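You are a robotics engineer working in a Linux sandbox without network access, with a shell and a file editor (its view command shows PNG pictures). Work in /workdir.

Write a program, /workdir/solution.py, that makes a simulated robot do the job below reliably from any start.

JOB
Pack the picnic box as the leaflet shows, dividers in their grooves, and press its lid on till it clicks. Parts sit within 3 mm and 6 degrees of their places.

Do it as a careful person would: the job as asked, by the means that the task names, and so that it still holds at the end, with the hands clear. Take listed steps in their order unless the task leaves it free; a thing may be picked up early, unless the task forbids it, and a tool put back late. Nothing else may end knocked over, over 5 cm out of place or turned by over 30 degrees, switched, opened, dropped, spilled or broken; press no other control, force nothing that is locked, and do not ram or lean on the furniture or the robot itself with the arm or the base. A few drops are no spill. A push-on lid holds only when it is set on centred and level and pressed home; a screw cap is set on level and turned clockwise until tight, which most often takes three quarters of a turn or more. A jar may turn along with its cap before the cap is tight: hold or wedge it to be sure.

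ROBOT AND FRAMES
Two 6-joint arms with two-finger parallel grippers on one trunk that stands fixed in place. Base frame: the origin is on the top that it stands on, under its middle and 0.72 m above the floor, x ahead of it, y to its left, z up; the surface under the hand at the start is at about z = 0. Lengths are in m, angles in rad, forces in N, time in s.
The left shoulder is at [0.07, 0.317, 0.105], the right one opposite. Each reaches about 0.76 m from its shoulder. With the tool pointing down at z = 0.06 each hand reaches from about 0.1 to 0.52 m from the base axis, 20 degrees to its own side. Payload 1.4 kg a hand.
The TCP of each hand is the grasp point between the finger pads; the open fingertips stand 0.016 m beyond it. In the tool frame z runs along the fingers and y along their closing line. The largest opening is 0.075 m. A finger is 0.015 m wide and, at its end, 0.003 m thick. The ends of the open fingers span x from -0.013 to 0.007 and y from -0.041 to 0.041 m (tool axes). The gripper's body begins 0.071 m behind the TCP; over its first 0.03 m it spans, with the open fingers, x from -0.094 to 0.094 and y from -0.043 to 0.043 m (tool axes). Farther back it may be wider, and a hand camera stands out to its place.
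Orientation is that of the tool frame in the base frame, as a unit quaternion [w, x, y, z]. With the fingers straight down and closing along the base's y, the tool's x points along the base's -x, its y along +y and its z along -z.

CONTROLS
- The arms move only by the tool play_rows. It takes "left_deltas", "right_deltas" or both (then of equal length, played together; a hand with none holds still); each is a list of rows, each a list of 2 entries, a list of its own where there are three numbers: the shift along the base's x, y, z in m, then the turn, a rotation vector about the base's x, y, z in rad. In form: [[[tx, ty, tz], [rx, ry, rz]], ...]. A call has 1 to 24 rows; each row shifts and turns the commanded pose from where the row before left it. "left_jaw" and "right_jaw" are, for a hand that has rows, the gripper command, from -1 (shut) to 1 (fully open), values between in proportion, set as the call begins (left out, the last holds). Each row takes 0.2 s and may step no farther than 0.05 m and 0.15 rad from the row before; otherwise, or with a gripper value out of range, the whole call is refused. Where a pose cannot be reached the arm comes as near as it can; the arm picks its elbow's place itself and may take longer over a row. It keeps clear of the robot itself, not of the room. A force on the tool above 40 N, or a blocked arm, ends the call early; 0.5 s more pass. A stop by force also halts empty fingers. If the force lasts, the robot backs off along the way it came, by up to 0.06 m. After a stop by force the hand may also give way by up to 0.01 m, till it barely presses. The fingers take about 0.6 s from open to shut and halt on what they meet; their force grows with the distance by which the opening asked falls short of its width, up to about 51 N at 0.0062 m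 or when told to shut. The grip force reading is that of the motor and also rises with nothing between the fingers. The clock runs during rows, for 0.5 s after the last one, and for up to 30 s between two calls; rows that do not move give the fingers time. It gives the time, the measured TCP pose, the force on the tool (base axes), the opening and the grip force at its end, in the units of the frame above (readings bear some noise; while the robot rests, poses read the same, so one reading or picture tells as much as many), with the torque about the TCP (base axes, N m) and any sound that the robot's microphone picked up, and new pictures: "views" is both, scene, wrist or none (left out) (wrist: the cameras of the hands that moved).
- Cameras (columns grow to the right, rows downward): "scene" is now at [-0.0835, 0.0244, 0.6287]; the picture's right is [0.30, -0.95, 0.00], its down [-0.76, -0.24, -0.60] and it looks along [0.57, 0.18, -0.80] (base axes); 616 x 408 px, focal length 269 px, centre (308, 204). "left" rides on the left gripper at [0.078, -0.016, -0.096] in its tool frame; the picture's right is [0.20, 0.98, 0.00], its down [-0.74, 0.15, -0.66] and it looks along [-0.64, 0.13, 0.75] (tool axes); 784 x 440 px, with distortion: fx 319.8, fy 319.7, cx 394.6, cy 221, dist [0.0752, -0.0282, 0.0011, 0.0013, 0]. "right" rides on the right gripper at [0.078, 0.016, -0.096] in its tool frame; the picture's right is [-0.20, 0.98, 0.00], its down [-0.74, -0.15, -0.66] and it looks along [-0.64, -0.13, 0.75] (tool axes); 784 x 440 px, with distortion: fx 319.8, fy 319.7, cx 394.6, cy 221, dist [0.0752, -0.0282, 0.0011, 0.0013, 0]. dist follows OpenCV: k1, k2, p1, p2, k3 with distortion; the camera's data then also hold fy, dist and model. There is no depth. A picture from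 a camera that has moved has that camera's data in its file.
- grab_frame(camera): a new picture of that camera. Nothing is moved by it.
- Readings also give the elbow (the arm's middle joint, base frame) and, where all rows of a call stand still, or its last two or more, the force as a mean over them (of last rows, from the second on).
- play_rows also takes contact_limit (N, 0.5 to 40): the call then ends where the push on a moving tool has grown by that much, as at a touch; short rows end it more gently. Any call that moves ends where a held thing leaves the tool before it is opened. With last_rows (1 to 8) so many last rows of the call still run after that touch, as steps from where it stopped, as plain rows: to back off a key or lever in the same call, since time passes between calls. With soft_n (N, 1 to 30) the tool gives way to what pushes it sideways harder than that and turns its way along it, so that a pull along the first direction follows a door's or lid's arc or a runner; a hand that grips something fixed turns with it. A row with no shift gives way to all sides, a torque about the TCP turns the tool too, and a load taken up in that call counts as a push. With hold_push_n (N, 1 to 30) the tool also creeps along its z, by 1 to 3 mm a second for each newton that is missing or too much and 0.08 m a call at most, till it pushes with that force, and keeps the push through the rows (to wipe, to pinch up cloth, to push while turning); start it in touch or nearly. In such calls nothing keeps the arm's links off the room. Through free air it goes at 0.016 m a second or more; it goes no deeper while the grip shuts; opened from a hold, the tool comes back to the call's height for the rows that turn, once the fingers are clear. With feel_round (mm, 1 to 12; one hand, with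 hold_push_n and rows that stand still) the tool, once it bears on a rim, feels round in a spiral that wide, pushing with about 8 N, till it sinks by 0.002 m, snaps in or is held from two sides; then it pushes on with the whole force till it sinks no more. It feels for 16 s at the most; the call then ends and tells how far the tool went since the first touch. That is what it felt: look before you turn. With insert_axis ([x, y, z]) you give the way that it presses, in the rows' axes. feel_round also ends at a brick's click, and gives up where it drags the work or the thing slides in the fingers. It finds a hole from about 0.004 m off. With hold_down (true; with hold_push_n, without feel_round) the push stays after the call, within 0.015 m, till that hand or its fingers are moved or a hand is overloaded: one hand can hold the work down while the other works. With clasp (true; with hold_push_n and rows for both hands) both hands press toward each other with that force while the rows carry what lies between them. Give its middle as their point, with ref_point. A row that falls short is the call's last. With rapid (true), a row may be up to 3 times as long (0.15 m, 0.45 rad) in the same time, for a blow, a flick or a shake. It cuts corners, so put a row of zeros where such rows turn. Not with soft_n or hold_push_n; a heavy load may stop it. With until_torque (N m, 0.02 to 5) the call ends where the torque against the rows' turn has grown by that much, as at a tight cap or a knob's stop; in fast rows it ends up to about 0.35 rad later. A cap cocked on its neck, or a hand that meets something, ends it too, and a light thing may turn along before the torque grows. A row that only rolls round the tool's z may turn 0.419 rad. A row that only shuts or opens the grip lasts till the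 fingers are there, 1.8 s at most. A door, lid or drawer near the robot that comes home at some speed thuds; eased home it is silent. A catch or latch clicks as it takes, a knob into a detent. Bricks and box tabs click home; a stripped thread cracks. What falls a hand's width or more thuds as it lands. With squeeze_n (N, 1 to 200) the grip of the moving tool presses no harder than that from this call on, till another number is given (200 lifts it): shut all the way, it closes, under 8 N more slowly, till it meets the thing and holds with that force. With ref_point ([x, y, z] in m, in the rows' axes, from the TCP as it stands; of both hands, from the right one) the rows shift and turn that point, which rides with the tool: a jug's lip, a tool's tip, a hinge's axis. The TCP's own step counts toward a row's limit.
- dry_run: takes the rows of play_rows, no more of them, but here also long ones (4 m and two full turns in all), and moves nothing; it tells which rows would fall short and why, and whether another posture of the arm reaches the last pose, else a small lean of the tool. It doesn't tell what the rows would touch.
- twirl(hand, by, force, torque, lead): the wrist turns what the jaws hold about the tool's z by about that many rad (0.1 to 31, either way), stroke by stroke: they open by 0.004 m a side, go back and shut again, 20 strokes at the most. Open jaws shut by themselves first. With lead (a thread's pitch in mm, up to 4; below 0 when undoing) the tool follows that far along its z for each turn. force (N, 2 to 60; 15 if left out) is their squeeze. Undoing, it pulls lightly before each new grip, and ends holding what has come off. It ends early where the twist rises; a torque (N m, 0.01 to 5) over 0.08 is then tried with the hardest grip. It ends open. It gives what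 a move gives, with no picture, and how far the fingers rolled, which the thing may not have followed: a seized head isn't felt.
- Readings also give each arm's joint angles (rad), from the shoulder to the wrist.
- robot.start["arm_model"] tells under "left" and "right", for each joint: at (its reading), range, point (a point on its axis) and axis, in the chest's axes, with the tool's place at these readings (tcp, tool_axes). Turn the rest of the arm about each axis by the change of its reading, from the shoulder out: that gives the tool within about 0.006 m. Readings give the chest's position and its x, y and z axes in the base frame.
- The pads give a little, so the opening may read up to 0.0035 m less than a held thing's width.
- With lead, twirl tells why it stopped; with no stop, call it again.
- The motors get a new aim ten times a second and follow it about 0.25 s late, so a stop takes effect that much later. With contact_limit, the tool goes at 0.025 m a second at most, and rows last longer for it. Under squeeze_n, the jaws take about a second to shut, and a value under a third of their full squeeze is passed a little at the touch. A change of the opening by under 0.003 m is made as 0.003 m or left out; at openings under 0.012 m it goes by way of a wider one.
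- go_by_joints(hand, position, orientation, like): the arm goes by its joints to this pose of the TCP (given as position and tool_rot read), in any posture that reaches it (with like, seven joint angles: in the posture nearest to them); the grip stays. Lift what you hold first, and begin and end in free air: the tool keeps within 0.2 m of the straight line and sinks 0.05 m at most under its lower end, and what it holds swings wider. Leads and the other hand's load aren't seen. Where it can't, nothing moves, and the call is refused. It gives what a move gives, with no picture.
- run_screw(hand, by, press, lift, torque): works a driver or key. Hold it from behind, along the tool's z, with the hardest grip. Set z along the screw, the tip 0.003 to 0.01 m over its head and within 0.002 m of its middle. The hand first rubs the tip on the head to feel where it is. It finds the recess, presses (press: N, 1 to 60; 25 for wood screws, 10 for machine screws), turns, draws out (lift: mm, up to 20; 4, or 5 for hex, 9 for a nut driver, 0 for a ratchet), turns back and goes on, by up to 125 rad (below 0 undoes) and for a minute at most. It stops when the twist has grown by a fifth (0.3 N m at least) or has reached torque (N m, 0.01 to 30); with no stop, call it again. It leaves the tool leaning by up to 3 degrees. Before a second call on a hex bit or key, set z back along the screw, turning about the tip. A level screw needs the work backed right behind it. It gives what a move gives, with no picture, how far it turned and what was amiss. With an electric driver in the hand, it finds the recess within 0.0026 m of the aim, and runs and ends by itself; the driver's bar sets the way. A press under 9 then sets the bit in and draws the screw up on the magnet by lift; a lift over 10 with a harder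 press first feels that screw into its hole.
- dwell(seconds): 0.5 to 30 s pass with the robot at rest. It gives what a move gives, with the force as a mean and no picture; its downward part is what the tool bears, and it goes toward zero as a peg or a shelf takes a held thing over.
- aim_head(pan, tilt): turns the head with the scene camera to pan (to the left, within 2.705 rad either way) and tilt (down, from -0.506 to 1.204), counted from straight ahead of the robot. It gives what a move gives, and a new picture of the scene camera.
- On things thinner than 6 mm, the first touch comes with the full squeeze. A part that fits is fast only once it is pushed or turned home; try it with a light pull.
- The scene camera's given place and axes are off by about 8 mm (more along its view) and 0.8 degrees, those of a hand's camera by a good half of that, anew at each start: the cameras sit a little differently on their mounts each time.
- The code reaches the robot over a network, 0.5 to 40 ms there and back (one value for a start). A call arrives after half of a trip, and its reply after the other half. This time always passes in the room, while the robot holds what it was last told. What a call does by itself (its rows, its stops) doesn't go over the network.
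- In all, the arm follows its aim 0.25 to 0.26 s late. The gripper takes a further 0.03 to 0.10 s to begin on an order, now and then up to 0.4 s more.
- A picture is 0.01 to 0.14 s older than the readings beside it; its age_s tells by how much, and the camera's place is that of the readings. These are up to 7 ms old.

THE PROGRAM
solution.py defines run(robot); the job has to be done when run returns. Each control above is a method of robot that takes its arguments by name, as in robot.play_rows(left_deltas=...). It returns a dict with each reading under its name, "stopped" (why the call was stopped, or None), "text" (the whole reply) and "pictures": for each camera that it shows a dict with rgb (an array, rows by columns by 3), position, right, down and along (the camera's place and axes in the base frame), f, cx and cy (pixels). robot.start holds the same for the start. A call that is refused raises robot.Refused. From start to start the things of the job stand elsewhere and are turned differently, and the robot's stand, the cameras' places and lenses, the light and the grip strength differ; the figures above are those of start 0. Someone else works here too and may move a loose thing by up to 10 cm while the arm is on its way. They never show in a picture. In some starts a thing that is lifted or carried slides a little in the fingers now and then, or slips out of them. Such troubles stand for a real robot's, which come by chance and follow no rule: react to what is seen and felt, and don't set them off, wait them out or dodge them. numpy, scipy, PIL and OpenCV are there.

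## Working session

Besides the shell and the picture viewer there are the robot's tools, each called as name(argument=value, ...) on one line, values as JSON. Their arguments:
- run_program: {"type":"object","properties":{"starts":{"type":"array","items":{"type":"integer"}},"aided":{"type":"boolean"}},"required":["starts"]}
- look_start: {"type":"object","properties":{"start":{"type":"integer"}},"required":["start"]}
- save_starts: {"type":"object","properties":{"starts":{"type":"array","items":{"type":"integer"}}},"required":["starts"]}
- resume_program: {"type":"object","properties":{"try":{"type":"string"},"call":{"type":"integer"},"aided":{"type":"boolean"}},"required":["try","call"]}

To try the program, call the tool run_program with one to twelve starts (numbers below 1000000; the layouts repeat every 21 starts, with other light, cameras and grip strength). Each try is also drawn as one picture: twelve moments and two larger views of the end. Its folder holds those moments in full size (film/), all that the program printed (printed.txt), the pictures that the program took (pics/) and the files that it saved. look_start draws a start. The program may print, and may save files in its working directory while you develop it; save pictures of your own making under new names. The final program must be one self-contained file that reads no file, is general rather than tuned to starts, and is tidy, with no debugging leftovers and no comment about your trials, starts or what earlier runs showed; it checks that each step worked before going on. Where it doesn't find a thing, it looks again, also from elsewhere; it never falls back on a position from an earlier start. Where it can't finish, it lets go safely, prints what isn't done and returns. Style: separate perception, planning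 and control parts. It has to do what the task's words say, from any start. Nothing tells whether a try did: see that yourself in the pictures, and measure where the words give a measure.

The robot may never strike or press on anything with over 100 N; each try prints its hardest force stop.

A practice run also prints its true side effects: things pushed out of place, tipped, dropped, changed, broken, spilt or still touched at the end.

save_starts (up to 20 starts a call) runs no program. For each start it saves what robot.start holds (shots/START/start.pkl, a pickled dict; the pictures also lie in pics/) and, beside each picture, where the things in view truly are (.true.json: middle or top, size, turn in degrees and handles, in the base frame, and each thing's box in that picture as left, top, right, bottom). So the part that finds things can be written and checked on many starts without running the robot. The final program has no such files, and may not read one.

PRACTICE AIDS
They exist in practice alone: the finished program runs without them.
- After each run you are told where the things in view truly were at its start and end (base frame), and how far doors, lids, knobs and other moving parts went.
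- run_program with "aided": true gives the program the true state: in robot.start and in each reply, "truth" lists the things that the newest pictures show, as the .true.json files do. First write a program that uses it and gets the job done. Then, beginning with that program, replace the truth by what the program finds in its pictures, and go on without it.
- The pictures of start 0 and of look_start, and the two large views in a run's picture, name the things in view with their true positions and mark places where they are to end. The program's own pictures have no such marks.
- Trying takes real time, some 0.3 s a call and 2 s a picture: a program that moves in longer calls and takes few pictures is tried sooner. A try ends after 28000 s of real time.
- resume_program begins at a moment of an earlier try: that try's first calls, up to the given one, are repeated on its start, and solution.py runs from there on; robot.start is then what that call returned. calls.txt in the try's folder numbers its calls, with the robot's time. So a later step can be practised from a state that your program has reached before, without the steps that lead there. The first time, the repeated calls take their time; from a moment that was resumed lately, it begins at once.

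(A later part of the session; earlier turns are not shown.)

```bash
cd /workdir; cat src/d_scene.py
```

```text
# ======================================================================================
# Perception: one joint belief about the arms, the cameras and the things
# ======================================================================================

class Belief:
    """A Gaussian over all the small errors; each user owns a slot of it."""

    def __init__(self):
        self.mean, self.cov = np.zeros(0), np.zeros((0, 0))

    def claim(self, sigma):
        slot = slice(len(self.mean), len(self.mean) + len(sigma))
        self.mean, self.cov = np.pad(self.mean, (0, len(sigma))), np.pad(self.cov, (0, len(sigma)))
        self.reset(slot, np.diag(sigma ** 2))
        return slot

    def reset(self, slot, covariance):
        self.fade(slot, np.zeros(len(covariance)), covariance)

    def fade(self, slot, keep, covariance):
        self.mean[slot] *= keep
        self.cov[slot] *= keep[:, None]
        self.cov[:, slot] *= keep
        self.cov[slot, slot] += covariance

    def update(self, slopes, information, pull):
        """Take in evidence about slopes @ errors."""
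        cross = self.cov @ slopes.T
        gain = cross @ np.linalg.inv(np.eye(len(pull)) + information @ slopes @ cross)
        self.mean += gain @ pull
        self.cov -= gain @ information @ cross.T
        self.cov = (self.cov + self.cov.T) / 2


class Node:
    """Something with an uncertain pose on its parent; without a parent it is on the table."""

    def __init__(self, belief, parent=None, base=None, sigma=np.zeros(6)):
        self.belief, self.parent, self.base = belief, parent, base
        self.slot = belief.claim(sigma)

    @property
    def local(self):
        return self.base @ twisted(self.belief.mean[self.slot])

    @property
    def pose(self):
        return self.parent.pose @ self.local if self.parent else self.local

    def slopes(self):
        """The twist of this node, about the base frame's origin, per error."""
        slopes = self.parent.slopes() if self.parent else np.zeros((6, len(self.belief.mean)))
        slopes[:, self.slot] += adjoint(self.pose)
        return slopes


class Thing(Node):
    """A part or an obstacle. It is known once found, and sure once seen from close by."""

    def __init__(self, belief, kind):
        super().__init__(belief)
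        self.kind, self.solids = kind, kind.solids
        self.sure, self.seen, self.missed = False, -1, -1

    @property
    def known(self):
        return self.base is not None

    @property
    def lost(self):
        return not self.known or self.missed > self.seen

    @property
    def middle(self):
        return (self.pose @ shift(*self.kind.middle))[:3, 3]

    def put(self, pose, sigma, parent=None):
        """Start afresh at a pose, with deviations about the middle in the parent's axes."""
        self.parent, self.base = parent, inverse(parent.pose) @ pose if parent else pose
        self.belief.reset(self.slot, doubt(self.kind, self.base, sigma))
        self.solids = self.kind.solids

    def squash(self, factor):
        """Note that the fingers which hold it press it thinner by a factor."""
        self.solids = [solid.squashed(self.local[1, :3], factor) for solid in self.kind.solids]

    def loosen(self, sigma):
        self.belief.fade(self.slot, np.ones(6), doubt(self.kind, self.base, sigma))


def doubt(kind, pose, sigma):
    change = adjoint(frame(pose[:3, :3].T, kind.middle))
    return change @ np.diag(sigma ** 2) @ change.T


class Hand:
    """Where a tool truly is: its reading, bent by joint offsets, sag, play and the arm's footing."""

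    PLAY = np.full(6, 0.12 * DEG)
    MASSES = np.array([1.2, 1.0, 0.4, 1.2])     # upper arm, forearm, wrist, gripper
    SHARES = np.array([[0, .5, .5, 0, 0, 0], [0, 0, .5, .5, 0, 0], [0, 0, 0, 1, 0, 0], [0, 0, 0, 0, 0, 1]])
    BORNE = np.arange(6)[:, None] <= np.array([1, 2, 3, 5])

    def __init__(self, belief, name, start):
        self.belief, self.name, self.parent = belief, name, None
        self.linkage = Linkage(start["arm_model"][name])
        self.footing = belief.claim(spread(7, 0.8))
        self.offsets = belief.claim(np.full(6, 1.5 * DEG))
        self.softness = belief.claim(np.array([0, 3, 4, 10, 10, 10]) * 1e-3)
        self.play = belief.claim(self.PLAY)
        self.joints = self.width = self.held = None
        self.read(start)
        mount = inverse(self.reading) @ camera_pose(start["pictures"][name])
        self.camera = Node(belief, self, mount, spread(3.3, 0.4))

    def read(self, reply):
        w, *xyz = reply[self.name + "_tool_rot"]
        self.reading = frame(Rotation.from_quat([*xyz, w]).as_matrix(), reply[self.name + "_position"])
        self.force = np.array(reply[self.name + "_wrist_force"])
        joints, width = self.linkage.joints(self.reading), reply[self.name + "_grip_width"]
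        if self.joints is not None:
            keep = np.exp(-(abs(joints - self.joints) - 0.001).clip(0) / 0.08)
            self.belief.fade(self.play, keep, np.diag(self.PLAY ** 2 * (1 - keep ** 2)))
        if self.width is None or abs(width - self.width) > 0.25 * MM:
            self.width, self.solids = width, finger_solids(width)
        self.joints = joints
        self.axes, self.loads = self._mechanics(joints)
        self._cache = None, None

    def _mechanics(self, joints):
        """The joints' unit twists and the torque that gravity puts on each."""
        links = self.linkage.links(joints)
        points = np.stack([link[..., :3, 3] for link in links], -2)
        axes = np.stack([link[..., :3, axis] for link, axis in zip(links, Linkage.AXES)], -2)
        weights = self.SHARES @ points
        weights[..., 3, :] -= 0.07 * axes[..., 5, :]
        levers = weights[..., None, :, :] - points[..., None, :]
        torques = 9.8 * (levers[..., 0] * axes[..., 1:2] - levers[..., 1] * axes[..., 0:1])
        return np.concatenate([np.cross(points, axes), axes], -1), (torques * self.BORNE) @ self.MASSES

    def truth(self, reading):
        """The true tool pose at a reading, or at a stack of them."""
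        mean, joints = self.belief.mean, self.linkage.joints(reading)
        bent = joints + mean[self.offsets] + mean[self.play] + mean[self.softness] * self._mechanics(joints)[1]
        base = shift(*self.linkage.base)
        footing = base @ twisted(mean[self.footing]) @ inverse(base)
        return footing @ self.linkage.tool(bent) @ inverse(self.linkage.tool(joints)) @ reading

    def reading_for(self, pose, rounds=3):
        """The reading at which the tool is truly at a pose."""
        reading = pose
        for _ in range(rounds):
            reading = reading @ inverse(self.truth(reading)) @ pose
        return reading

    @property
    def pose(self):
        key = self.belief.mean.tobytes()
        if self._cache[0] != key:
            self._cache = key, self.truth(self.reading)
        return self._cache[1]

    def slopes(self):
        slopes = np.zeros((6, len(self.belief.mean)))
        slopes[:, self.footing] = adjoint(shift(*self.linkage.base))
        slopes[:, self.offsets] = slopes[:, self.play] = self.axes.T
        slopes[:, self.softness] = self.axes.T * self.loads
        return slopes


def camera_pose(data):
    axes = np.array([data["right"], data["down"], data["along"]], float).T
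    return frame(Rotation.from_matrix(axes).as_matrix(), data["position"])


def heading(pose):
    return np.arctan2(pose[1, 0], pose[0, 0])


def resting(kind, pose, point):
    """The pose moved so that the thing rests on the level of a point, with its middle above that point."""
    points = carry(pose, kind.points)
    middle = carry(pose, kind.middle[None])[0]
    return shift(point[0] - middle[0], point[1] - middle[1], point[2] - points[:, 2].min()) @ pose


def pinched(kind, held, planned):
    """A thing's pose in the tool's frame once the pads have centred it and turned it flat against them."""
    axis = held[:3, :3] @ planned[1, :3]
    if kind.is_round:
        axis = np.array([0, 1, 0]) - held[:3, 2] * held[1, 2]
    swing = np.cross(axis / norm(axis), (0, 1, 0))
    held = shift(*BITE) @ twisted(np.r_[0, 0, 0, swing]) @ shift(*-BITE) @ held
    return shift(y=-carry(held, kind.middle[None])[0, 1]) @ held


class Scene:
    """Finds and follows everything on the table in the pictures it is given."""

    def __init__(self, start):
        self.belief = belief = Belief()
        self.hands = {name: Hand(belief, name, start) for name in HANDS}
        self.cameras = {name: hand.camera for name, hand in self.hands.items()}
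        self.cameras["scene"] = Node(belief, sigma=spread(np.array([8, 8, 14]), 0.9))
        self.gains = dict.fromkeys(self.cameras, np.array([0.95, 1.0, 1.12]))
        self.mat, self.box, self.leaflet, self.rack, self.cloth, self.lid = (
            Thing(belief, kind) for kind in (MAT, BOX, LEAFLET, RACK, CLOTH, LID))
        self.parts = [Thing(belief, kind) for kind, *_ in PLAN]
        self.things = [self.mat, self.box, *self.parts, self.lid, self.leaflet, self.rack, self.cloth]
        self.count, self.focus = 0, None
        self.phantoms = []      # (kind, point) that a close look did not bear out

    def read(self, reply):
        for hand in self.hands.values():
            hand.read(reply)

    def take(self, hand, thing, planned, width):
        """Note that a hand has closed on a thing of some width, about as planned (thing in the tool's frame)."""
        held = pinched(thing.kind, inverse(hand.pose) @ thing.pose, planned)
        turns = np.array([2, 3, 2]) if thing.kind.small else np.array([0.7, 0.7, 0.4])
        thing.put(hand.pose @ held, spread(np.array([1.2, 0.3, 0.7]), turns), hand)
        thing.squash(min((hand.width + 0.5 * MM) / width, 1) if thing.kind.small else 1)
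        hand.held = thing

    def leave(self, hand, parent):
        """Note that a hand has let go of what it held, in the box or on the table."""
        thing, hand.held = hand.held, None
        thing.put(thing.pose, spread(1.5, 3 if thing.kind.small else 1.5), parent)
        if parent:
            self.jostle()

    def lose(self, thing):
        """Note that a thing is no longer where it was believed to be."""
        if isinstance(thing.parent, Hand):
            thing.parent.held = None
            thing.put(resting(thing.kind, thing.pose, thing.middle * (1, 1, 0)), spread(20, 20))
        thing.sure, thing.seen, thing.missed = False, -1, self.count

    def refute(self, thing):
        """Note that what was taken for a thing from afar is something else."""
        self.phantoms.append((thing.kind, thing.middle))
        self.lose(thing)
        if thing is not self.box:
            thing.parent = thing.base = None

    def shows(self, thing):
        """Whether the last picture showed a thing where it is now believed to be."""
        return thing.seen == self.count

    def jostle(self):
        """Allow for the box, and for what is in it, having been touched."""
        self.box.loosen(spread(np.array([0.6, 0.6, 0]), np.array([0, 0, 0.3])))
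        for thing in self.parts:
            if thing.parent is self.box and thing.kind.small:
                thing.loosen(spread(np.array([0.4, 0.4, 0.1]), np.array([0.3, 0.3, 1])))

    def observe(self, name, data):
        """Update the belief with one picture."""
        self.count += 1
        for thing in (hand.held for hand in self.hands.values() if hand.held):
            thing.loosen(spread(np.array([0.2, 0.05, 0.2]), np.array([0.1, 0.5 if thing.kind.small else 0.2, 0.1])))
        self.picture, self.camera = Picture(data, self.gains[name]), self.cameras[name]
        self.close = name != "scene"
        self.fits = []  #DEV
        if not self.close:
            self.camera.base = camera_pose(data)
            if not self.mat.known:
                self._find_mat()
        if not self.mat.known or (self.close and not self.leaflet.known):
            return
        if self._balance(name):
            self.picture = Picture(data, self.gains[name])
        self._calibrate()
        for thing in (self.mat, self.box, *self.parts, self.lid):
            if thing.known and (thing.sure or (not thing.lost and (not self.close or thing in (self.mat, self.box)))):
                self._follow(thing)
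        if not self.close and not self.leaflet.known:
            self._find_surroundings()
        sought = [t for t in (self.box, self.lid, *self.parts)
                  if (t.lost or (self.close and not t.sure)) and not isinstance(t.parent, Hand)]
        for kind in dict.fromkeys(t.kind for t in sought):
            self._search([t for t in sought if t.kind is kind])
        if not self.rack.sure:
            self._find_rack()

    # ---- what a picture should show ---------------------------------------------------

    def _others(self, *but):
        """Everything else that can hide a thing, as (solid, pose in the camera's frame)."""
        view = inverse(self.camera.pose)
        nodes = [t for t in self.things if t.known and t is not self.mat] + list(self.hands.values())
        nodes = [node for node in nodes if node not in but]
        poses = [view @ node.pose for node in nodes]
        return [(solid, pose) for node, pose in zip(nodes, poses) for solid in node.solids if solid.paint != "clear"]

    def _relation(self, node):
        """A node's pose in the camera's frame, its twist per error, and that twist's covariance."""
        slopes = adjoint(inverse(node.pose)) @ (node.slopes() - self.camera.slopes())
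        return inverse(self.camera.pose) @ node.pose, slopes, slopes @ self.belief.cov @ slopes.T

    def _on_level(self, pixels, height):
        """Where the sight lines through pixels meet a level plane."""
        eye = self.camera.pose
        rays = self.picture.rays(np.asarray(pixels, float)) @ eye[:3, :3].T
        return eye[:3, 3] + rays * ((height - eye[2, 3]) / rays[:, 2:].clip(max=-1e-3))

    def _blobs(self, mask, height, least):
        """The patches of a mask, each as a sample of its points on a level plane and its area there."""
        count, labels, stats, _ = cv2.connectedComponentsWithStats(mask.astype("u1"))
        for label in range(1, count):
            x, y, width, rows, size = stats[label]
            if size >= least:
                pixels = np.argwhere(labels[y:y + rows, x:x + width] == label)[::size // 1500 + 1, ::-1] + (x, y)
                points = self._on_level(pixels, height)
                depth = carry(inverse(self.camera.pose), points)[:, 2].mean()
                yield points, size * (depth / self.picture.focal[0]) ** 2

    def _balance(self, name):
        """Set the camera's white balance from the bare mat; tells whether it changed."""
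        grid = np.stack(np.meshgrid(np.arange(-0.38, 0.39, 0.01), np.arange(-0.13, 0.14, 0.01), [0.006]), -1)
        points = carry(inverse(self.camera.pose) @ self.mat.pose, grid.reshape(-1, 3))
        points = points[self.picture.shows(self.picture.pixels(points))]
        points = points[~hidden(points, self._others(self.mat), 8 * MM)]
        pixels = self.picture.pixels(points)[None]
        bare = probe(self.picture.paint("mat"), pixels)[0] > 0.2 if len(points) else np.zeros(0, bool)
        if bare.sum() < 120:
            return False
        gain = MAT_COLOUR / np.median(probe(self.picture.raw, pixels)[0][bare], axis=0)
        changed = abs(gain / self.gains[name] - 1).max() > 0.05
        self.gains[name] = (gain + self.gains[name]) / 2 if self.close and not changed else gain
        return changed

    # ---- following known things -------------------------------------------------------

    def _accept(self, match, slopes, pose, middle, radius):
        """Fuse a match, allowing for small faults of the shape and the lens."""
        blur = 0.12 * MM + 0.15 * norm((pose @ shift(*middle))[:3, 3]) / self.picture.focal[0]
        change = adjoint(shift(*middle))
        floor = change @ np.diag(np.repeat([blur, blur / radius], 3) ** 2) @ change.T
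        soften = np.linalg.inv(np.eye(6) + match.information @ floor)
        self.belief.update(slopes, soften @ match.information, soften @ match.pull)

    def _calibrate(self):
        """Learn from the fingers how a hand's camera sits on its mount."""
        hand = self.camera.parent
        if hand is None or hand.width < 20 * MM or np.trace(self.belief.cov[self.camera.slot, self.camera.slot]) < 1e-6:
            return
        pose, slopes, covariance = self._relation(hand)
        match = fit(self.picture, hand.solids, pose, covariance, self._others(hand), rounds=7)
        self.fits.append(("fingers", match))  #DEV
        if match and match.count > 120 and match.support > 0.8:
            self._accept(match, slopes, pose, np.zeros(3), 0.05)

    def _track(self, thing, others, slack=np.zeros(6)):
        """Fit a thing near where it is believed to be, allowing it to have strayed by a slack."""
        pose, _, covariance = self._relation(thing)
        covariance = covariance + doubt(thing.kind, thing.base, slack)
        outline = Outline(self.picture, thing.solids, pose, others)
        if len(outline) < 16:
            return None
        moves = outline.slopes(pose)
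        reach = 3 * np.sqrt(((moves @ covariance) * moves).sum(1)).max()
        starts = [None]
        if reach > 6 and thing.kind is not MAT:
            starts = [slide_onto(self.picture, thing.solids, pose, others, min(reach, 70))[0]]
        if thing.kind in DIVIDERS and slack.any():
            starts += [pose @ shift(k * slack[0]) for k in (-2, -1, 1, 2)]
        matches = (fit(self.picture, thing.solids, pose, covariance, others, start) for start in starts)
        return max(filter(None, matches), key=lambda match: match.support, default=None)

    def _slacks(self, thing):
        """How far a thing may have strayed unnoticed: a little or, if it is at stake now, a lot."""
        if thing is self.box:
            return [spread(np.array([k, k, 0.3]), np.array([0.3, 0.3, 1.5 + k / 4])) for k in (3, 22)]
        return [spread(3, 6), spread(9, 14)][:(thing is not self.mat) + (thing is self.focus)]

    def _follow(self, thing):
        kind = thing.kind
        distance = norm(thing.middle - self.camera.pose[:3, 3])
        if (thing.sure and not self.close) or (self.close and distance > 0.26 + 2 * kind.radius):
            return
        others, strayed = self._others(thing), np.zeros(6)
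        match = self._track(thing, others)
        for slack in self._slacks(thing):
            if match and match.support < 0.75 and match.count > 24 and self.close:
                wider = self._track(thing, others, slack)
                if wider and wider.support > max(0.65, match.support + 0.15) and wider.count > 0.6 * match.count:
                    match, strayed = wider, slack
                    self.fits.append(("WIDE", None))  #DEV
        self.fits.append((kind.name, match))  #DEV
        if match and match.support > (0.35 if kind is MAT else 0.55):
            thing.loosen(strayed + spread(0.08, 0.2) * kind.small)
            pose, slopes, _ = self._relation(thing)
            self._accept(match, slopes, pose, kind.middle, kind.radius)
            thing.seen, thing.sure = self.count, thing.sure or self.close
        elif match and match.count > 30 and match.support < 0.3:
            thing.missed = self.count

    # ---- finding things ---------------------------------------------------------------

    def _find_mat(self):
        """The mat is the cool rectangle on the warm table that bears the box; its y axis points ahead."""
        cell, (_, saturation, value) = 0.005, self.picture.hsv
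        span = np.arange(-200, 201) * cell
        grid = np.stack(np.meshgrid(span, span, [MAT.height]), -1)[:, :, 0]
        pixels = self.picture.pixels(carry(inverse(self.camera.pose), grid))
        coolness = probe((1 - saturation / 0.35).clip(0, 1) * (value > 0.25), pixels) * self.picture.shows(pixels)
        yellow = probe(self.picture.paint("yellow"), pixels) * self.picture.shows(pixels)
        length, width = np.round(2 * MAT.half / cell).astype(int)
        best = 0.25, None
        for yaw in range(-180, 0, 3):
            spin = cv2.getRotationMatrix2D((200, 200), yaw, 1)
            plan, box = (cv2.warpAffine(image.astype("f4"), spin, image.shape) for image in (coolness, yellow))
            band, ends = cv2.blur(plan, (length, 5)), cv2.blur(plan, (5, width))
            sides = np.maximum(*(np.roll(band, k * (width // 2 + 3), 0) for k in (-1, 1)))
            ends = np.maximum(*(np.roll(ends, k * (length // 2 + 3), 1) for k in (-1, 1)))
            borne = cv2.dilate(cv2.blur(box, (30, 22)), np.ones((width // 3, length // 2)))
            score = (cv2.blur(plan, (length, width)) - 0.7 * sides - 0.3 * ends) * (borne / 0.6).clip(0, 1)
            row, column = np.unravel_index(score.argmax(), score.shape)
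            if score.max() > best[0]:
                best = score.max(), turn(2, yaw * DEG) @ shift(span[column], span[row])
        print(best[0]) if PRINT else 0  #DEV
        if best[1] is not None:
            self.mat.put(best[1], spread(np.array([20, 20, 0.1]), np.array([0.01, 0.01, 3])))

    def on_mat(self, point):
        """How far a point lies inside the mat's edge, seen from above."""
        return (MAT.half - abs(carry(inverse(self.mat.pose), np.atleast_2d(point))[:, :2])).min(1)

    def in_box(self, point):
        return self.box.known and (abs(carry(inverse(self.box.pose), point[None])[0, :2]) < BOX.half).all()

    def _rest(self, kind, lean, yaw, point):
        """The pose, and the doubt about it, of a thing at rest with its middle over a point."""
        inside, boxed = self.on_mat(point)[0], kind is not BOX and self.in_box(point)
        astride = kind.small and abs(inside) < kind.radius + 10 * MM
        level = RACK_FLOOR if kind in DIVIDERS else MAT.height * np.clip(0.5 + inside / 0.03, 0, 1)
        level += boxed * (BOX.height - 4 * MM if kind is LID else FLOOR)
        pose = resting(kind, turn(2, yaw) @ turn(1, lean * DEG), (point[0], point[1], level))
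        tilt = 12 if astride or lean or boxed else 4 if kind.small else 1.0
        return pose, spread(np.array([10, 10, 10 if boxed else 3 if astride else 1]), np.array([tilt, tilt, 12]))

    def _candidates(self, kind, wanted):
        """Points over which lies a patch of a kind's topmost paint that nothing else accounts for."""
        mark = max((s for s in kind.solids if s.paint in PAINTS), key=lambda s: s.high[2])
        size = np.sort(mark.high - mark.low)
        view = inverse(self.camera.pose)
        screen = [(solid, view @ self.leaflet.pose) for solid in LEAFLET.solids]
        owners = [(solid, view @ other.pose) for other in self.things
                  if not other.lost and other not in wanted and any(s.paint == mark.paint for s in other.solids)
                  for solid in other.solids if solid.paint != "clear"]
        mask = self.picture.paint(mark.paint) > 0.5
        for points, area in self._blobs(mask, mark.centre[2] + 4 * MM, 40 if self.close else 3):
            point, seen = points.mean(0), carry(view, points)
            u, v, _ = carry(inverse(self.mat.pose), point[None])[0]
            if (0.08 < area / (size[1] * size[2]) < 3 and abs(u) < 0.6 and -0.4 < v < 0.3
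                    and (not self.close or norm(seen.mean(0)) < 0.3 + kind.radius)
                    and hidden(seen, screen, 3 * MM).mean() < 0.5 and hidden(2 * seen, owners, 2 * MM).mean() < 0.6):
                yield point

    def _recognise(self, kind, point, others):
        """Try a kind over a point in each of its ways of resting; gives the best (merit, pose, sigma, match)."""
        view = inverse(self.camera.pose)
        reach = np.clip(kind.radius * self.picture.focal[0] / norm(carry(view, point[None])[0]) / 2, 3, 30)
        trials, found = [], []
        for lean in (0, *kind.topples):
            step = 15 if not kind.small else 30 if self.close else 45
            yaws = range(-90, 90, step) if not kind.is_round else range(0, 360, step) if lean else [0]
            for yaw in yaws:
                pose, sigma = self._rest(kind, lean, heading(self.mat.pose) + yaw * DEG, point)
                slid, score = slide_onto(self.picture, kind.solids, view @ pose, others, reach)
                trials.append((score + 0.1 * (lean == 0), pose, sigma, slid))
        for score, pose, sigma, slid in sorted(trials, key=lambda trial: -trial[0])[:4 if self.close else 2]:
            if kind in DIVIDERS and self.close and abs(slid[:3, 1] @ slid[:3, 3]) < 0.25 * norm(slid[:3, 3]):
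                break   # seen end on, its ends are too easily mistaken
            slopes = adjoint(inverse(pose)) @ self.camera.slopes()
            covariance = doubt(kind, pose, sigma) + slopes @ self.belief.cov @ slopes.T
            match = fit(self.picture, kind.solids, view @ pose, covariance, others, slid) if score > 0.15 else None
            if match and match.count > 20 and match.contrast > 0.3:
                found.append((match.support + match.contrast + 0.05 * (pose[2, 2] > 0.9), pose, sigma, match))
        return max(found, key=lambda entry: entry[0], default=(0,))

    def _worth_a_try(self, point, wanted):
        """A patch is examined if it lies where a wanted thing should be, or could be in the hand's way."""
        if not self.close and any(kind is wanted[0].kind and norm((p - point)[:2]) < 0.03 for kind, p in self.phantoms):
            return False
        if any(t.known and norm((t.middle - point)[:2]) < 25 * MM + t.kind.radius / 3 for t in wanted):
            return True
        lost = [t for t in wanted if t.lost]
        if self.focus in lost or self.box in lost:
            return True
        handy = not self.close or norm((self.camera.parent.pose[:3, 3] - point)[:2]) < 0.12
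        return bool(lost) and handy and not self.in_box(point)

    def _search(self, wanted):
        """Look for things of one kind that are unknown, gone from their place or not yet seen from close by."""
        kind, others = wanted[0].kind, self._others(*wanted)
        found = [self._recognise(kind, point, others) for point in self._candidates(kind, wanted)
                 if self._worth_a_try(point, wanted)]
        taken = []
        for merit, pose, sigma, match in sorted((f for f in found if f[0] > 1.0), key=lambda entry: -entry[0]):
            middle = (self.camera.pose @ match.pose @ shift(*kind.middle))[:3, 3]
            there = [t for t in wanted if t.known and norm(t.middle - middle) < 15 * MM + kind.radius]
            lost = [t for t in wanted if t.lost]
            thing = min(there or lost, key=lambda t: norm(t.middle - middle) if t.known else 0.12, default=None)
            if thing and all(norm(middle - other) > kind.radius / 2 for other in taken):
                self.fits.append((kind.name + " found %.2f" % merit, match))  #DEV
                thing.put(pose, sigma, self.box if kind is not BOX and self.in_box(middle) else None)
                self._accept(match, self._relation(thing)[1], inverse(self.camera.pose) @ pose, kind.middle, kind.radius)
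                thing.seen, thing.missed, thing.sure = self.count, -1, self.close and match.support > 0.75
                wanted.remove(thing)
                taken.append(middle)

    def _find_surroundings(self):
        """The leaflet leans behind the mat, and a cloth may lie near it."""
        behind, sigma = self.mat.pose @ shift(y=0.18) @ turn(0, -30 * DEG), spread(np.array([15, 15, 1]), 1)
        match = fit(self.picture, LEAFLET.solids, inverse(self.camera.pose) @ behind, doubt(LEAFLET, behind, sigma), [])
        self.fits.append(("leaflet", match))  #DEV
        self.leaflet.put(self.camera.pose @ match.pose if match and match.support > 0.5 else behind, sigma, self.mat)
        patches = [(area, points.mean(0)) for points, area in self._blobs(self.picture.paint("teal") > 0.5, 0.025, 60)
                   if self.on_mat(points.mean(0))[0] > -0.3]
        if patches:
            self.cloth.put(shift(*max(patches, key=lambda patch: patch[0])[1][:2]), spread(5, 1), self.mat)

    def _find_rack(self):
        """The rack lies under the two dividers while they stand side by side."""
        long, short = self.parts[:2]
        if long.known and short.known and not (long.parent or short.parent) and norm(long.middle - short.middle) < 0.06:
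            x, y, _ = (long.middle + short.middle) / 2
            self.rack.put(shift(x, y, MAT.height) @ turn(2, heading(long.pose)), spread(1, 1), self.mat)
            self.rack.sure = long.sure and short.sure
```

```bash
cd /workdir; cat src/e_plan.py
```

```text
# ======================================================================================
# Planning
# ======================================================================================

IMPOSSIBLE = 1e3


def _gripper_cloud():
    """Points on a shut gripper, and the side that each moves to as it opens."""
    points = []
    for z in (15.8, 14, 12, 10, 8, 5.5, 3, 0, -4, -8, -13, -19, -26, -35, -47, -55):
        back, front, inner, outer = (np.interp(z, FINGER[:, 0], column) for column in FINGER.T[1:])
        across = np.linspace(back, front, 4 if z > -10 else 5)
        points += [(x, side * outer, z, side) for side in (-1, 1) for x in across]
        points += [(x, side * inner, z, side) for side in (-1, 1) for x in (back, front)]
    points += [(x, y, z, 0) for x in (-94, -45, 10) for y in (-62, -25, 25, 62) for z in (-58, -95)]
    points += [(x, y, z, 0) for x, z in ((68, -96), (86, -89), (102, -108), (-80, -166)) for y in (-27, 0, 27)]
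    points = np.array(points, float)
    return points[:, :3] * MM, points[:, 3:] * (0, 1, 0)


GRIPPER, GRIPPER_SIDES = _gripper_cloud()


def gripper_points(width):
    return GRIPPER + GRIPPER_SIDES * np.reshape(width, np.shape(width) + (1, 1)) / 2


def load_points(hand):
    """Points on a gripper and on what it holds, in the tool's frame."""
    held = [carry(hand.held.local, hand.held.kind.points)] if hand.held else []
    return np.vstack([gripper_points(hand.width), *held])


def clearance(points, obstacles, enough, floor=True):
    """For each set of points, the distance to the table or the nearest (solid, pose)."""
    flat = points.reshape(-1, 3)
    room = np.minimum(flat[:, 2], enough) if floor else np.full(len(flat), enough)
    low, high = flat.min(0), flat.max(0)
    for solid, pose in obstacles:
        centre = pose[:3, :3] @ solid.centre + pose[:3, 3]
        extent = abs(pose[:3, :3]) @ (solid.high - solid.low) / 2 + enough
        if (centre + extent > low).all() and (centre - extent < high).all():
            near = np.flatnonzero(flat[:, 2] < centre[2] + extent[2])
            near = near[(abs(flat[near, :2] - centre[:2]) < extent[:2]).all(1)]
            room[near] = np.minimum(room[near], solid.distance(carry(inverse(pose), flat[near])))
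    return room.reshape(points.shape[:-1]).min(-1)


@dataclass(eq=False)
class Grip:
    """A way of holding a part: the tool's pose in the part's frame, up to the part's symmetry."""
    tool: np.ndarray
    width: float
    span: float     # the width as the open fingers pass it
    cost: float
    final: bool     # whether the part may go into the box held like this


def spins(kind):
    return turn(2, np.arange(0, 360, 10 if kind.is_round else 180) * DEG)


def grips(kind):
    """Steep grips for the box, flat ones for a long reach, and ones from the side for a toppled thing."""
    if kind in DIVIDERS:
        ways = itertools.product((0, 10, 20), (-42 if kind is LONG_DIVIDER else 0,), kind.bites, (0,), (0,))
    elif kind is LID:
        ways = [*itertools.product((-15, 0, 10, 20, 30, 40), (0,), kind.bites, (0, 90), (0,)),
                *itertools.product((47, 54, 59, 63), (0, -15), kind.bites, (0, -15, 15), (0,)),
                *itertools.product((47, 54, 59, 63), (0,), kind.bites, (90, 78, 102), (0,))]
    else:
        sides = (0,) if kind.is_round else (0, 90)
        ways = [*itertools.product((-44, -36, -15, 0, 10, 20, 30, 40), (0,), kind.bites, sides, (0,)),
                *itertools.product((47, 53, 57, 62, 68), (0, -5, -9)[:3 * kind.is_round or 1], kind.bites[-2:], sides, (0,)),
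                *itertools.product((47, 54), (0,), kind.bites[:1], (0,), (0, -14, 14)),
                *itertools.product((-90, -70, 70, 90), (0,), kind.bites[:len(kind.topples)], (0,), (0,))]
    found = []
    for pitch, offset, bite, side, roll in ways:
        tool = (shift(offset * MM, 0, bite * MM) @ turn(2, side * DEG) @ turn(0, roll * DEG) @ turn(1, -pitch * DEG)
                @ DOWN @ shift(*-BITE))
        skew = abs((side + 45) % 90 - 45)
        width = 2 * kind.solids[0].high[0 if side > 45 else 1]
        cost = 0.15 * kind.bites.index(bite) + 0.3 * (side > 45) + 0.1 * (abs(roll) + skew) + abs(offset) * 0.15 * kind.small
        final = not side and not roll and -20 < pitch <= (40 if kind.small else 20)
        found.append(Grip(tool, width, width + 0.6 * MM * skew, cost, final))
    return found


@dataclass
class Move:
    """One pick and set-down: the hand, its pose in the part's frame, and the part's next resting pose."""
    hand: Hand
    tool: np.ndarray
    width: float
    opening: float
    spot: np.ndarray = None     # None for the part's place in the box


class Planner:
    """Chooses hands, grips, stops on the way and routes."""

    def __init__(self, scene):
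        self.scene = scene
        self.hands = list(scene.hands.values())
        self.barred = []    # (hand, tool pose) that the robot would not reach

    def place(self, thing):
        """Where the leaflet puts a thing, in the base frame."""
        if thing.kind is LID:
            return self.scene.box.pose @ shift(z=20 * MM)
        kind, u, v, angle = PLAN[self.scene.parts.index(thing)]
        level = FLOOR + CUP_FLOOR * (kind in (PINK_CAKE, GREEN_CAKE))
        return self.scene.box.pose @ shift(u * MM, v * MM, level) @ turn(2, angle * DEG)

    def misfit(self, thing):
        """How far a thing is from its place, as a share of what is allowed."""
        if thing.lost or thing.parent is not self.scene.box:
            return np.inf
        kind, off = thing.kind, inverse(self.place(thing)) @ thing.pose
        cosine = off[2, 2] if kind.is_round else (abs(np.diag(off)[:3]).sum() - 1) / 2
        shares = [norm(carry(off, kind.middle[None])[0] - kind.middle) / (3 * MM), np.arccos(min(cosine, 1)) / (6 * DEG)]
        if not kind.small:
            shares.append(abs(carry(off, kind.points)[:, 2] - kind.points[:, 2]).max() / (3.5 * MM))
        return max(shares)

    def next_part(self, leeway):
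        """The first part in the leaflet's order that is not in its place; of like parts, the nearest goes first."""
        parts = self.scene.parts
        first = next((thing for thing in parts if self.misfit(thing) > leeway(thing)), None)
        if first is None or first.parent:
            return first
        nearest = min((thing for thing in parts if thing.kind is first.kind and not thing.parent),
                      key=lambda t: np.inf if t.lost else min(norm(t.middle - hand.linkage.base) for hand in self.hands))
        i, j = parts.index(first), parts.index(nearest)
        parts[i], parts[j] = nearest, first
        return nearest

    def cruise(self):
        """A height above everything on the table but the leaflet."""
        lid = self.scene.lid
        return (90 if lid.parent is self.scene.box else 68) * MM

    def obstacles(self, *but):
        poses = [(t, t.pose) for t in self.scene.things if t.known and t not in but and not isinstance(t.parent, Hand)]
        fixed = [(TRUNK, np.eye(4))] + [(FOOT, shift(*hand.linkage.base)) for hand in self.hands]
        return [(solid, pose) for thing, pose in poses for solid in thing.solids] + fixed

    def _slack(self, hand, poses):
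        """How far a hand's joints keep from their limits at true poses; none where the robot has declined to go."""
        slack = hand.linkage.slack(hand.reading_for(poses, rounds=1))
        for barred in (pose for owner, pose in self.barred if owner is hand):
            slack[(norm(poses[..., :3, 3] - barred[:3, 3]) < 0.02) & ((poses * barred)[..., :3, :3].sum((-1, -2)) > 2.99)] = 0
        return slack

    def _rate(self, thing, pose, tools, widths, gap, tolerance=-0.2 * MM):
        """Cost per hand of each tool pose (part's frame) on a thing at a pose, and the room it leaves."""
        poses = pose @ tools
        slack = np.array([np.minimum(self._slack(hand, poses), self._slack(hand, raised(hand, poses, 0.045)) + 0.03)
                          for hand in self.hands])
        room = np.full(slack.shape[1:], -1.0)
        usable = slack.max(0) > 0.04
        if usable.any():
            own = [(solid, pose) for solid in thing.solids[1:] if thing.kind is LID]
            points = carry(poses[usable], gripper_points(np.broadcast_to(widths, usable.shape)[usable] + 2 * gap))
            room[usable] = clearance(points, self.obstacles(thing) + own, 10 * MM)
        cost = np.exp(-(slack.clip(0) - 0.04) / 0.12) + 2 * np.exp(-room.clip(-2 * MM) / (1.5 * MM)) + 3 * (1 + poses[..., 2, 2])
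        return np.where((slack > 0.04) & (room > -tolerance), cost, IMPOSSIBLE), room

    def choose(self, thing, prefer=None):
        """The best next move for a thing, straight into the box or by way of a free spot; None if there is none."""
        kind, options = thing.kind, grips(thing.kind)
        tools = spins(kind) @ np.array([grip.tool for grip in options])[:, None]
        spans = np.array([[grip.span] for grip in options])
        own = np.array([grip.cost for grip in options])
        final = np.array([grip.final for grip in options])

        def rate(pose):
            return self._rate(thing, pose, tools, spans, 3.5 * MM)[0].min(-1)

        put = np.full((2, len(options)), IMPOSSIBLE)
        put[:, final] = self._rate(thing, self.place(thing), tools[final], spans[final], 1.5 * MM)[0].min(-1)
        pick, room = self._rate(thing, thing.pose, tools, spans, 3.5 * MM)
        if prefer:
            kept = inverse(thing.pose) @ prefer[1]
            pick += 0.5 * (3 - (tools[..., :3, :3] * kept[:3, :3]).sum((-1, -2))).clip(max=0.6)
            pick[1 - self.hands.index(prefer[0])] += 1
        take = pick.min(-1) + own
        plans = [(take + put, None)]
        if kind not in DIVIDERS and 2.8 < plans[0][0].min() and take.min() < IMPOSSIBLE:
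            for standing, leaning, lying in self._stops(thing):
                upright = rate(standing)
                onward = (upright + own + put).min() + 1
                plans.append((take + upright + onward, standing))
                if min(total.min() for total, _ in plans) >= IMPOSSIBLE:
                    plans += [(take + rate(pose) + onward + 1, pose) for pose in leaning]
                    for pose in lying:
                        there = rate(pose)
                        plans.append((take + there + (there + own + upright).min() + onward + 3, pose))
        total, spot = min(plans, key=lambda plan: plan[0].min())
        if total.min() >= IMPOSSIBLE:
            return None
        hand, index = np.unravel_index(total.argmin(), total.shape)
        grip, spin = options[index], pick[hand, index].argmin()
        gap = 3.5 * MM + np.clip(room[index, spin] - 3 * MM, 0, 4.5 * MM)
        move = Move(self.hands[hand], tools[index, spin], grip.width, min(grip.span + 2 * gap, OPEN), spot)
        move.cost = total.min(), room[index, spin]  #DEV
        return move

    def _stops(self, thing):
        """Poses at free spots: each an upright one, ones that keep the thing's lean, and ones that leave it lying."""
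        kind, lean = thing.kind, np.arccos(min(abs(thing.pose[2, 2]), 1))
        for spot in self._free_spots(thing):
            turned = [resting(kind, turn(2, yaw) @ thing.pose, spot[:3, 3]) for yaw in np.arange(12) * 30 * DEG]
            for k in range(1 if kind.is_round else 6):
                leaning = turned if k == 0 and 3 * DEG < lean < 35 * DEG else []
                yield spot @ turn(2, k * 30 * DEG), leaning, turned if k == 0 and lean >= 35 * DEG else []

    def refuge(self, hand, width):
        """A free spot at which the held thing can be set down as it is held; None if there is none."""
        stops = list(self._stops(hand.held))
        poses = [stop[0] for stop in stops] + [pose for stop in stops for pose in stop[1] + stop[2]]
        return next((pose for pose in poses if self.set_down(hand, pose, width)), None)

    def vacant(self, thing, pose):
        return clearance(carry(pose, thing.kind.points), self.obstacles(thing, self.scene.mat), 5 * MM, floor=False) > 2 * MM

    def _free_spots(self, thing):
        """Bare, level places to set a thing down: one handy for each arm, and one that both reach."""
        grid = np.stack(np.meshgrid(np.arange(-0.4, 0.4, 0.015), np.arange(-0.27, 0.13, 0.015), [0.0]), -1)
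        points = carry(self.scene.mat.pose, grid.reshape(-1, 3))
        inside = self.scene.on_mat(points)
        size = thing.kind.radius if thing.kind.small else norm(thing.kind.half)
        room = clearance(points[:, None] + (0, 0, 0.017), self.obstacles(thing, self.scene.mat), 0.2, floor=False) - size
        level = (abs(inside) > size + 5 * MM) if thing.kind.small else inside > 0.07
        reach = np.array([norm(points - hand.linkage.base) for hand in self.hands])
        crowding = 2 * np.exp(-room / 0.025) + IMPOSSIBLE * ~(level & (room > 8 * MM)) + 0.3 * (inside < 0)
        awkward = ((reach - 0.33) / 0.13) ** 2
        points[:, 2] = MAT.height * (inside > 0)
        costs = [crowding + extra for extra in (*awkward, awkward.mean(0))]
        picks = dict.fromkeys(cost.argmin() for cost in costs if cost.min() < 4)
        return [shift(*points[i]) @ turn(2, heading(self.scene.mat.pose)) for i in picks]

    def set_down(self, hand, pose, width):
        """The spin of the held thing at a pose that suits the hand best, and the room it leaves; None if none does."""
        thing, options = hand.held, spins(hand.held.kind)
        cost, room = self._rate(thing, pose, options @ inverse(thing.local), width, 1.5 * MM, tolerance=1.5 * MM)
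        best = cost[self.hands.index(hand)].argmin()
        return (options[best], room[best]) if cost[self.hands.index(hand), best] < IMPOSSIBLE else None

    def viewpoint(self, point, across, distance):
        """A hand, and its pose for a look at a point from a distance; the view crosses a direction, if one is given."""
        tilts, swings = (grid.ravel() for grid in np.meshgrid(np.arange(0, 56, 11) * DEG, np.arange(-100, 101, 20) * DEG))
        views = []
        for hand in self.hands:
            x, y, _ = point - hand.linkage.base
            poses = (shift(*point) @ turn(2, np.arctan2(y, x)) @ turn(1, -tilts) @ turn(2, swings) @ DOWN
                     @ shift(0.2 * distance, 0, -distance - 16 * MM))
            poses[:, 2, 3] += (self.cruise() - carry(poses, load_points(hand))[..., 2].min(1)).clip(0)
            room = clearance(carry(poses, gripper_points(OPEN)), self.obstacles(), 12 * MM)
            costs = (np.hypot(x, y) + 0.17 * tilts + 0.05 * abs(swings) + 50 * (12 * MM - room) + (poses[:, :3, 0] @ across) ** 2
                     + IMPOSSIBLE * (self._slack(hand, poses) < 0.06))
            views.append((costs.min(), hand, poses[costs.argmin()]))
        return min(views, key=lambda view: view[0])[1:]

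    def beats(self):
        """Points from which, one after another, the mat and the table round it can be searched."""
        if not self.scene.mat.known:
            return []
        steps = np.linspace(-0.36, 0.36, 5)
        points = [(u, 0.06, 0.02) for u in steps] + [(u, -0.14, 0.02) for u in steps[::-1]]
        return carry(self.scene.mat.pose, np.array(points))

    def parking(self, hand):
        """A pose out of the way, close to the arm's foot."""
        outward = np.sign(hand.linkage.base[1]) * 15 * DEG
        return shift(*hand.linkage.base) @ turn(2, outward) @ shift(0.2, 0, 0.15) @ DOWN

    def crowds(self, idle, busy, point):
        """Whether an idle hand stands near the line on which the other arm reaches for a point."""
        line = np.linspace(busy.linkage.base, point, 12)
        here = idle.pose[:3, 3]
        return norm((line - here)[:, :2]).min() < 0.3 and norm(here - self.parking(idle)[:3, 3]) > 0.04

    def route(self, hand, start, goal):
        """Readings along a free way between two readings, clear of the table's things and the leaflet."""
        linkage, obstacles = hand.linkage, self.obstacles()
        cloud = load_points(hand)
        first, last = linkage.joints(start), linkage.joints(goal)
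        share = np.linspace(0, 1, 41)
        straight = linkage.tool(first + (last - first) * share[:, None])
        true = hand.pose @ inverse(hand.reading)
        lowest = carry(true @ straight, cloud)[..., 2].min(1)
        bulge = np.sin(share * np.pi).clip(0) ** 0.7
        sag = (np.minimum(np.interp(share, (0, 1), lowest[[0, -1]]), self.cruise()) - lowest).clip(0)
        inward = linkage.base - straight[:, :3, 3] * (1, 1, 0)
        best = None
        for rise, retreat in ((0, 0), (0.02, 0), (0.04, 0), (0, 0.05), (0.04, 0.05), (0.02, 0.12), (0.06, 0.12), (0, -0.06)):
            way = straight.copy()
            way[:, 2, 3] += sag + rise * bulge
            way[:, :3, 3] += inward / norm(inward)[:, None] * retreat * bulge[:, None]
            room = clearance(carry(true @ way, cloud), obstacles, 15 * MM)
            merit = room.min() - min(room[0], room[-1]) - (linkage.slack(way[1:-1]).min() < 0.005)
            if best is None or merit > best[0]:
                best = merit, way
            if merit > -1 * MM:
                break
        return best[1]


def raised(hand, poses, height):
    """Tool poses lifted by a height, and drawn in as far as a stretched arm needs for that."""
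    out = poses.copy()
    outward = (poses[..., :3, 3] - hand.linkage.base) * (1, 1, 0)
    out[..., 2, 3] += height
    out[..., :3, 3] -= outward / norm(outward)[..., None] * (height * 0.3 * (norm(outward) > 0.55))[..., None]
    return out
```

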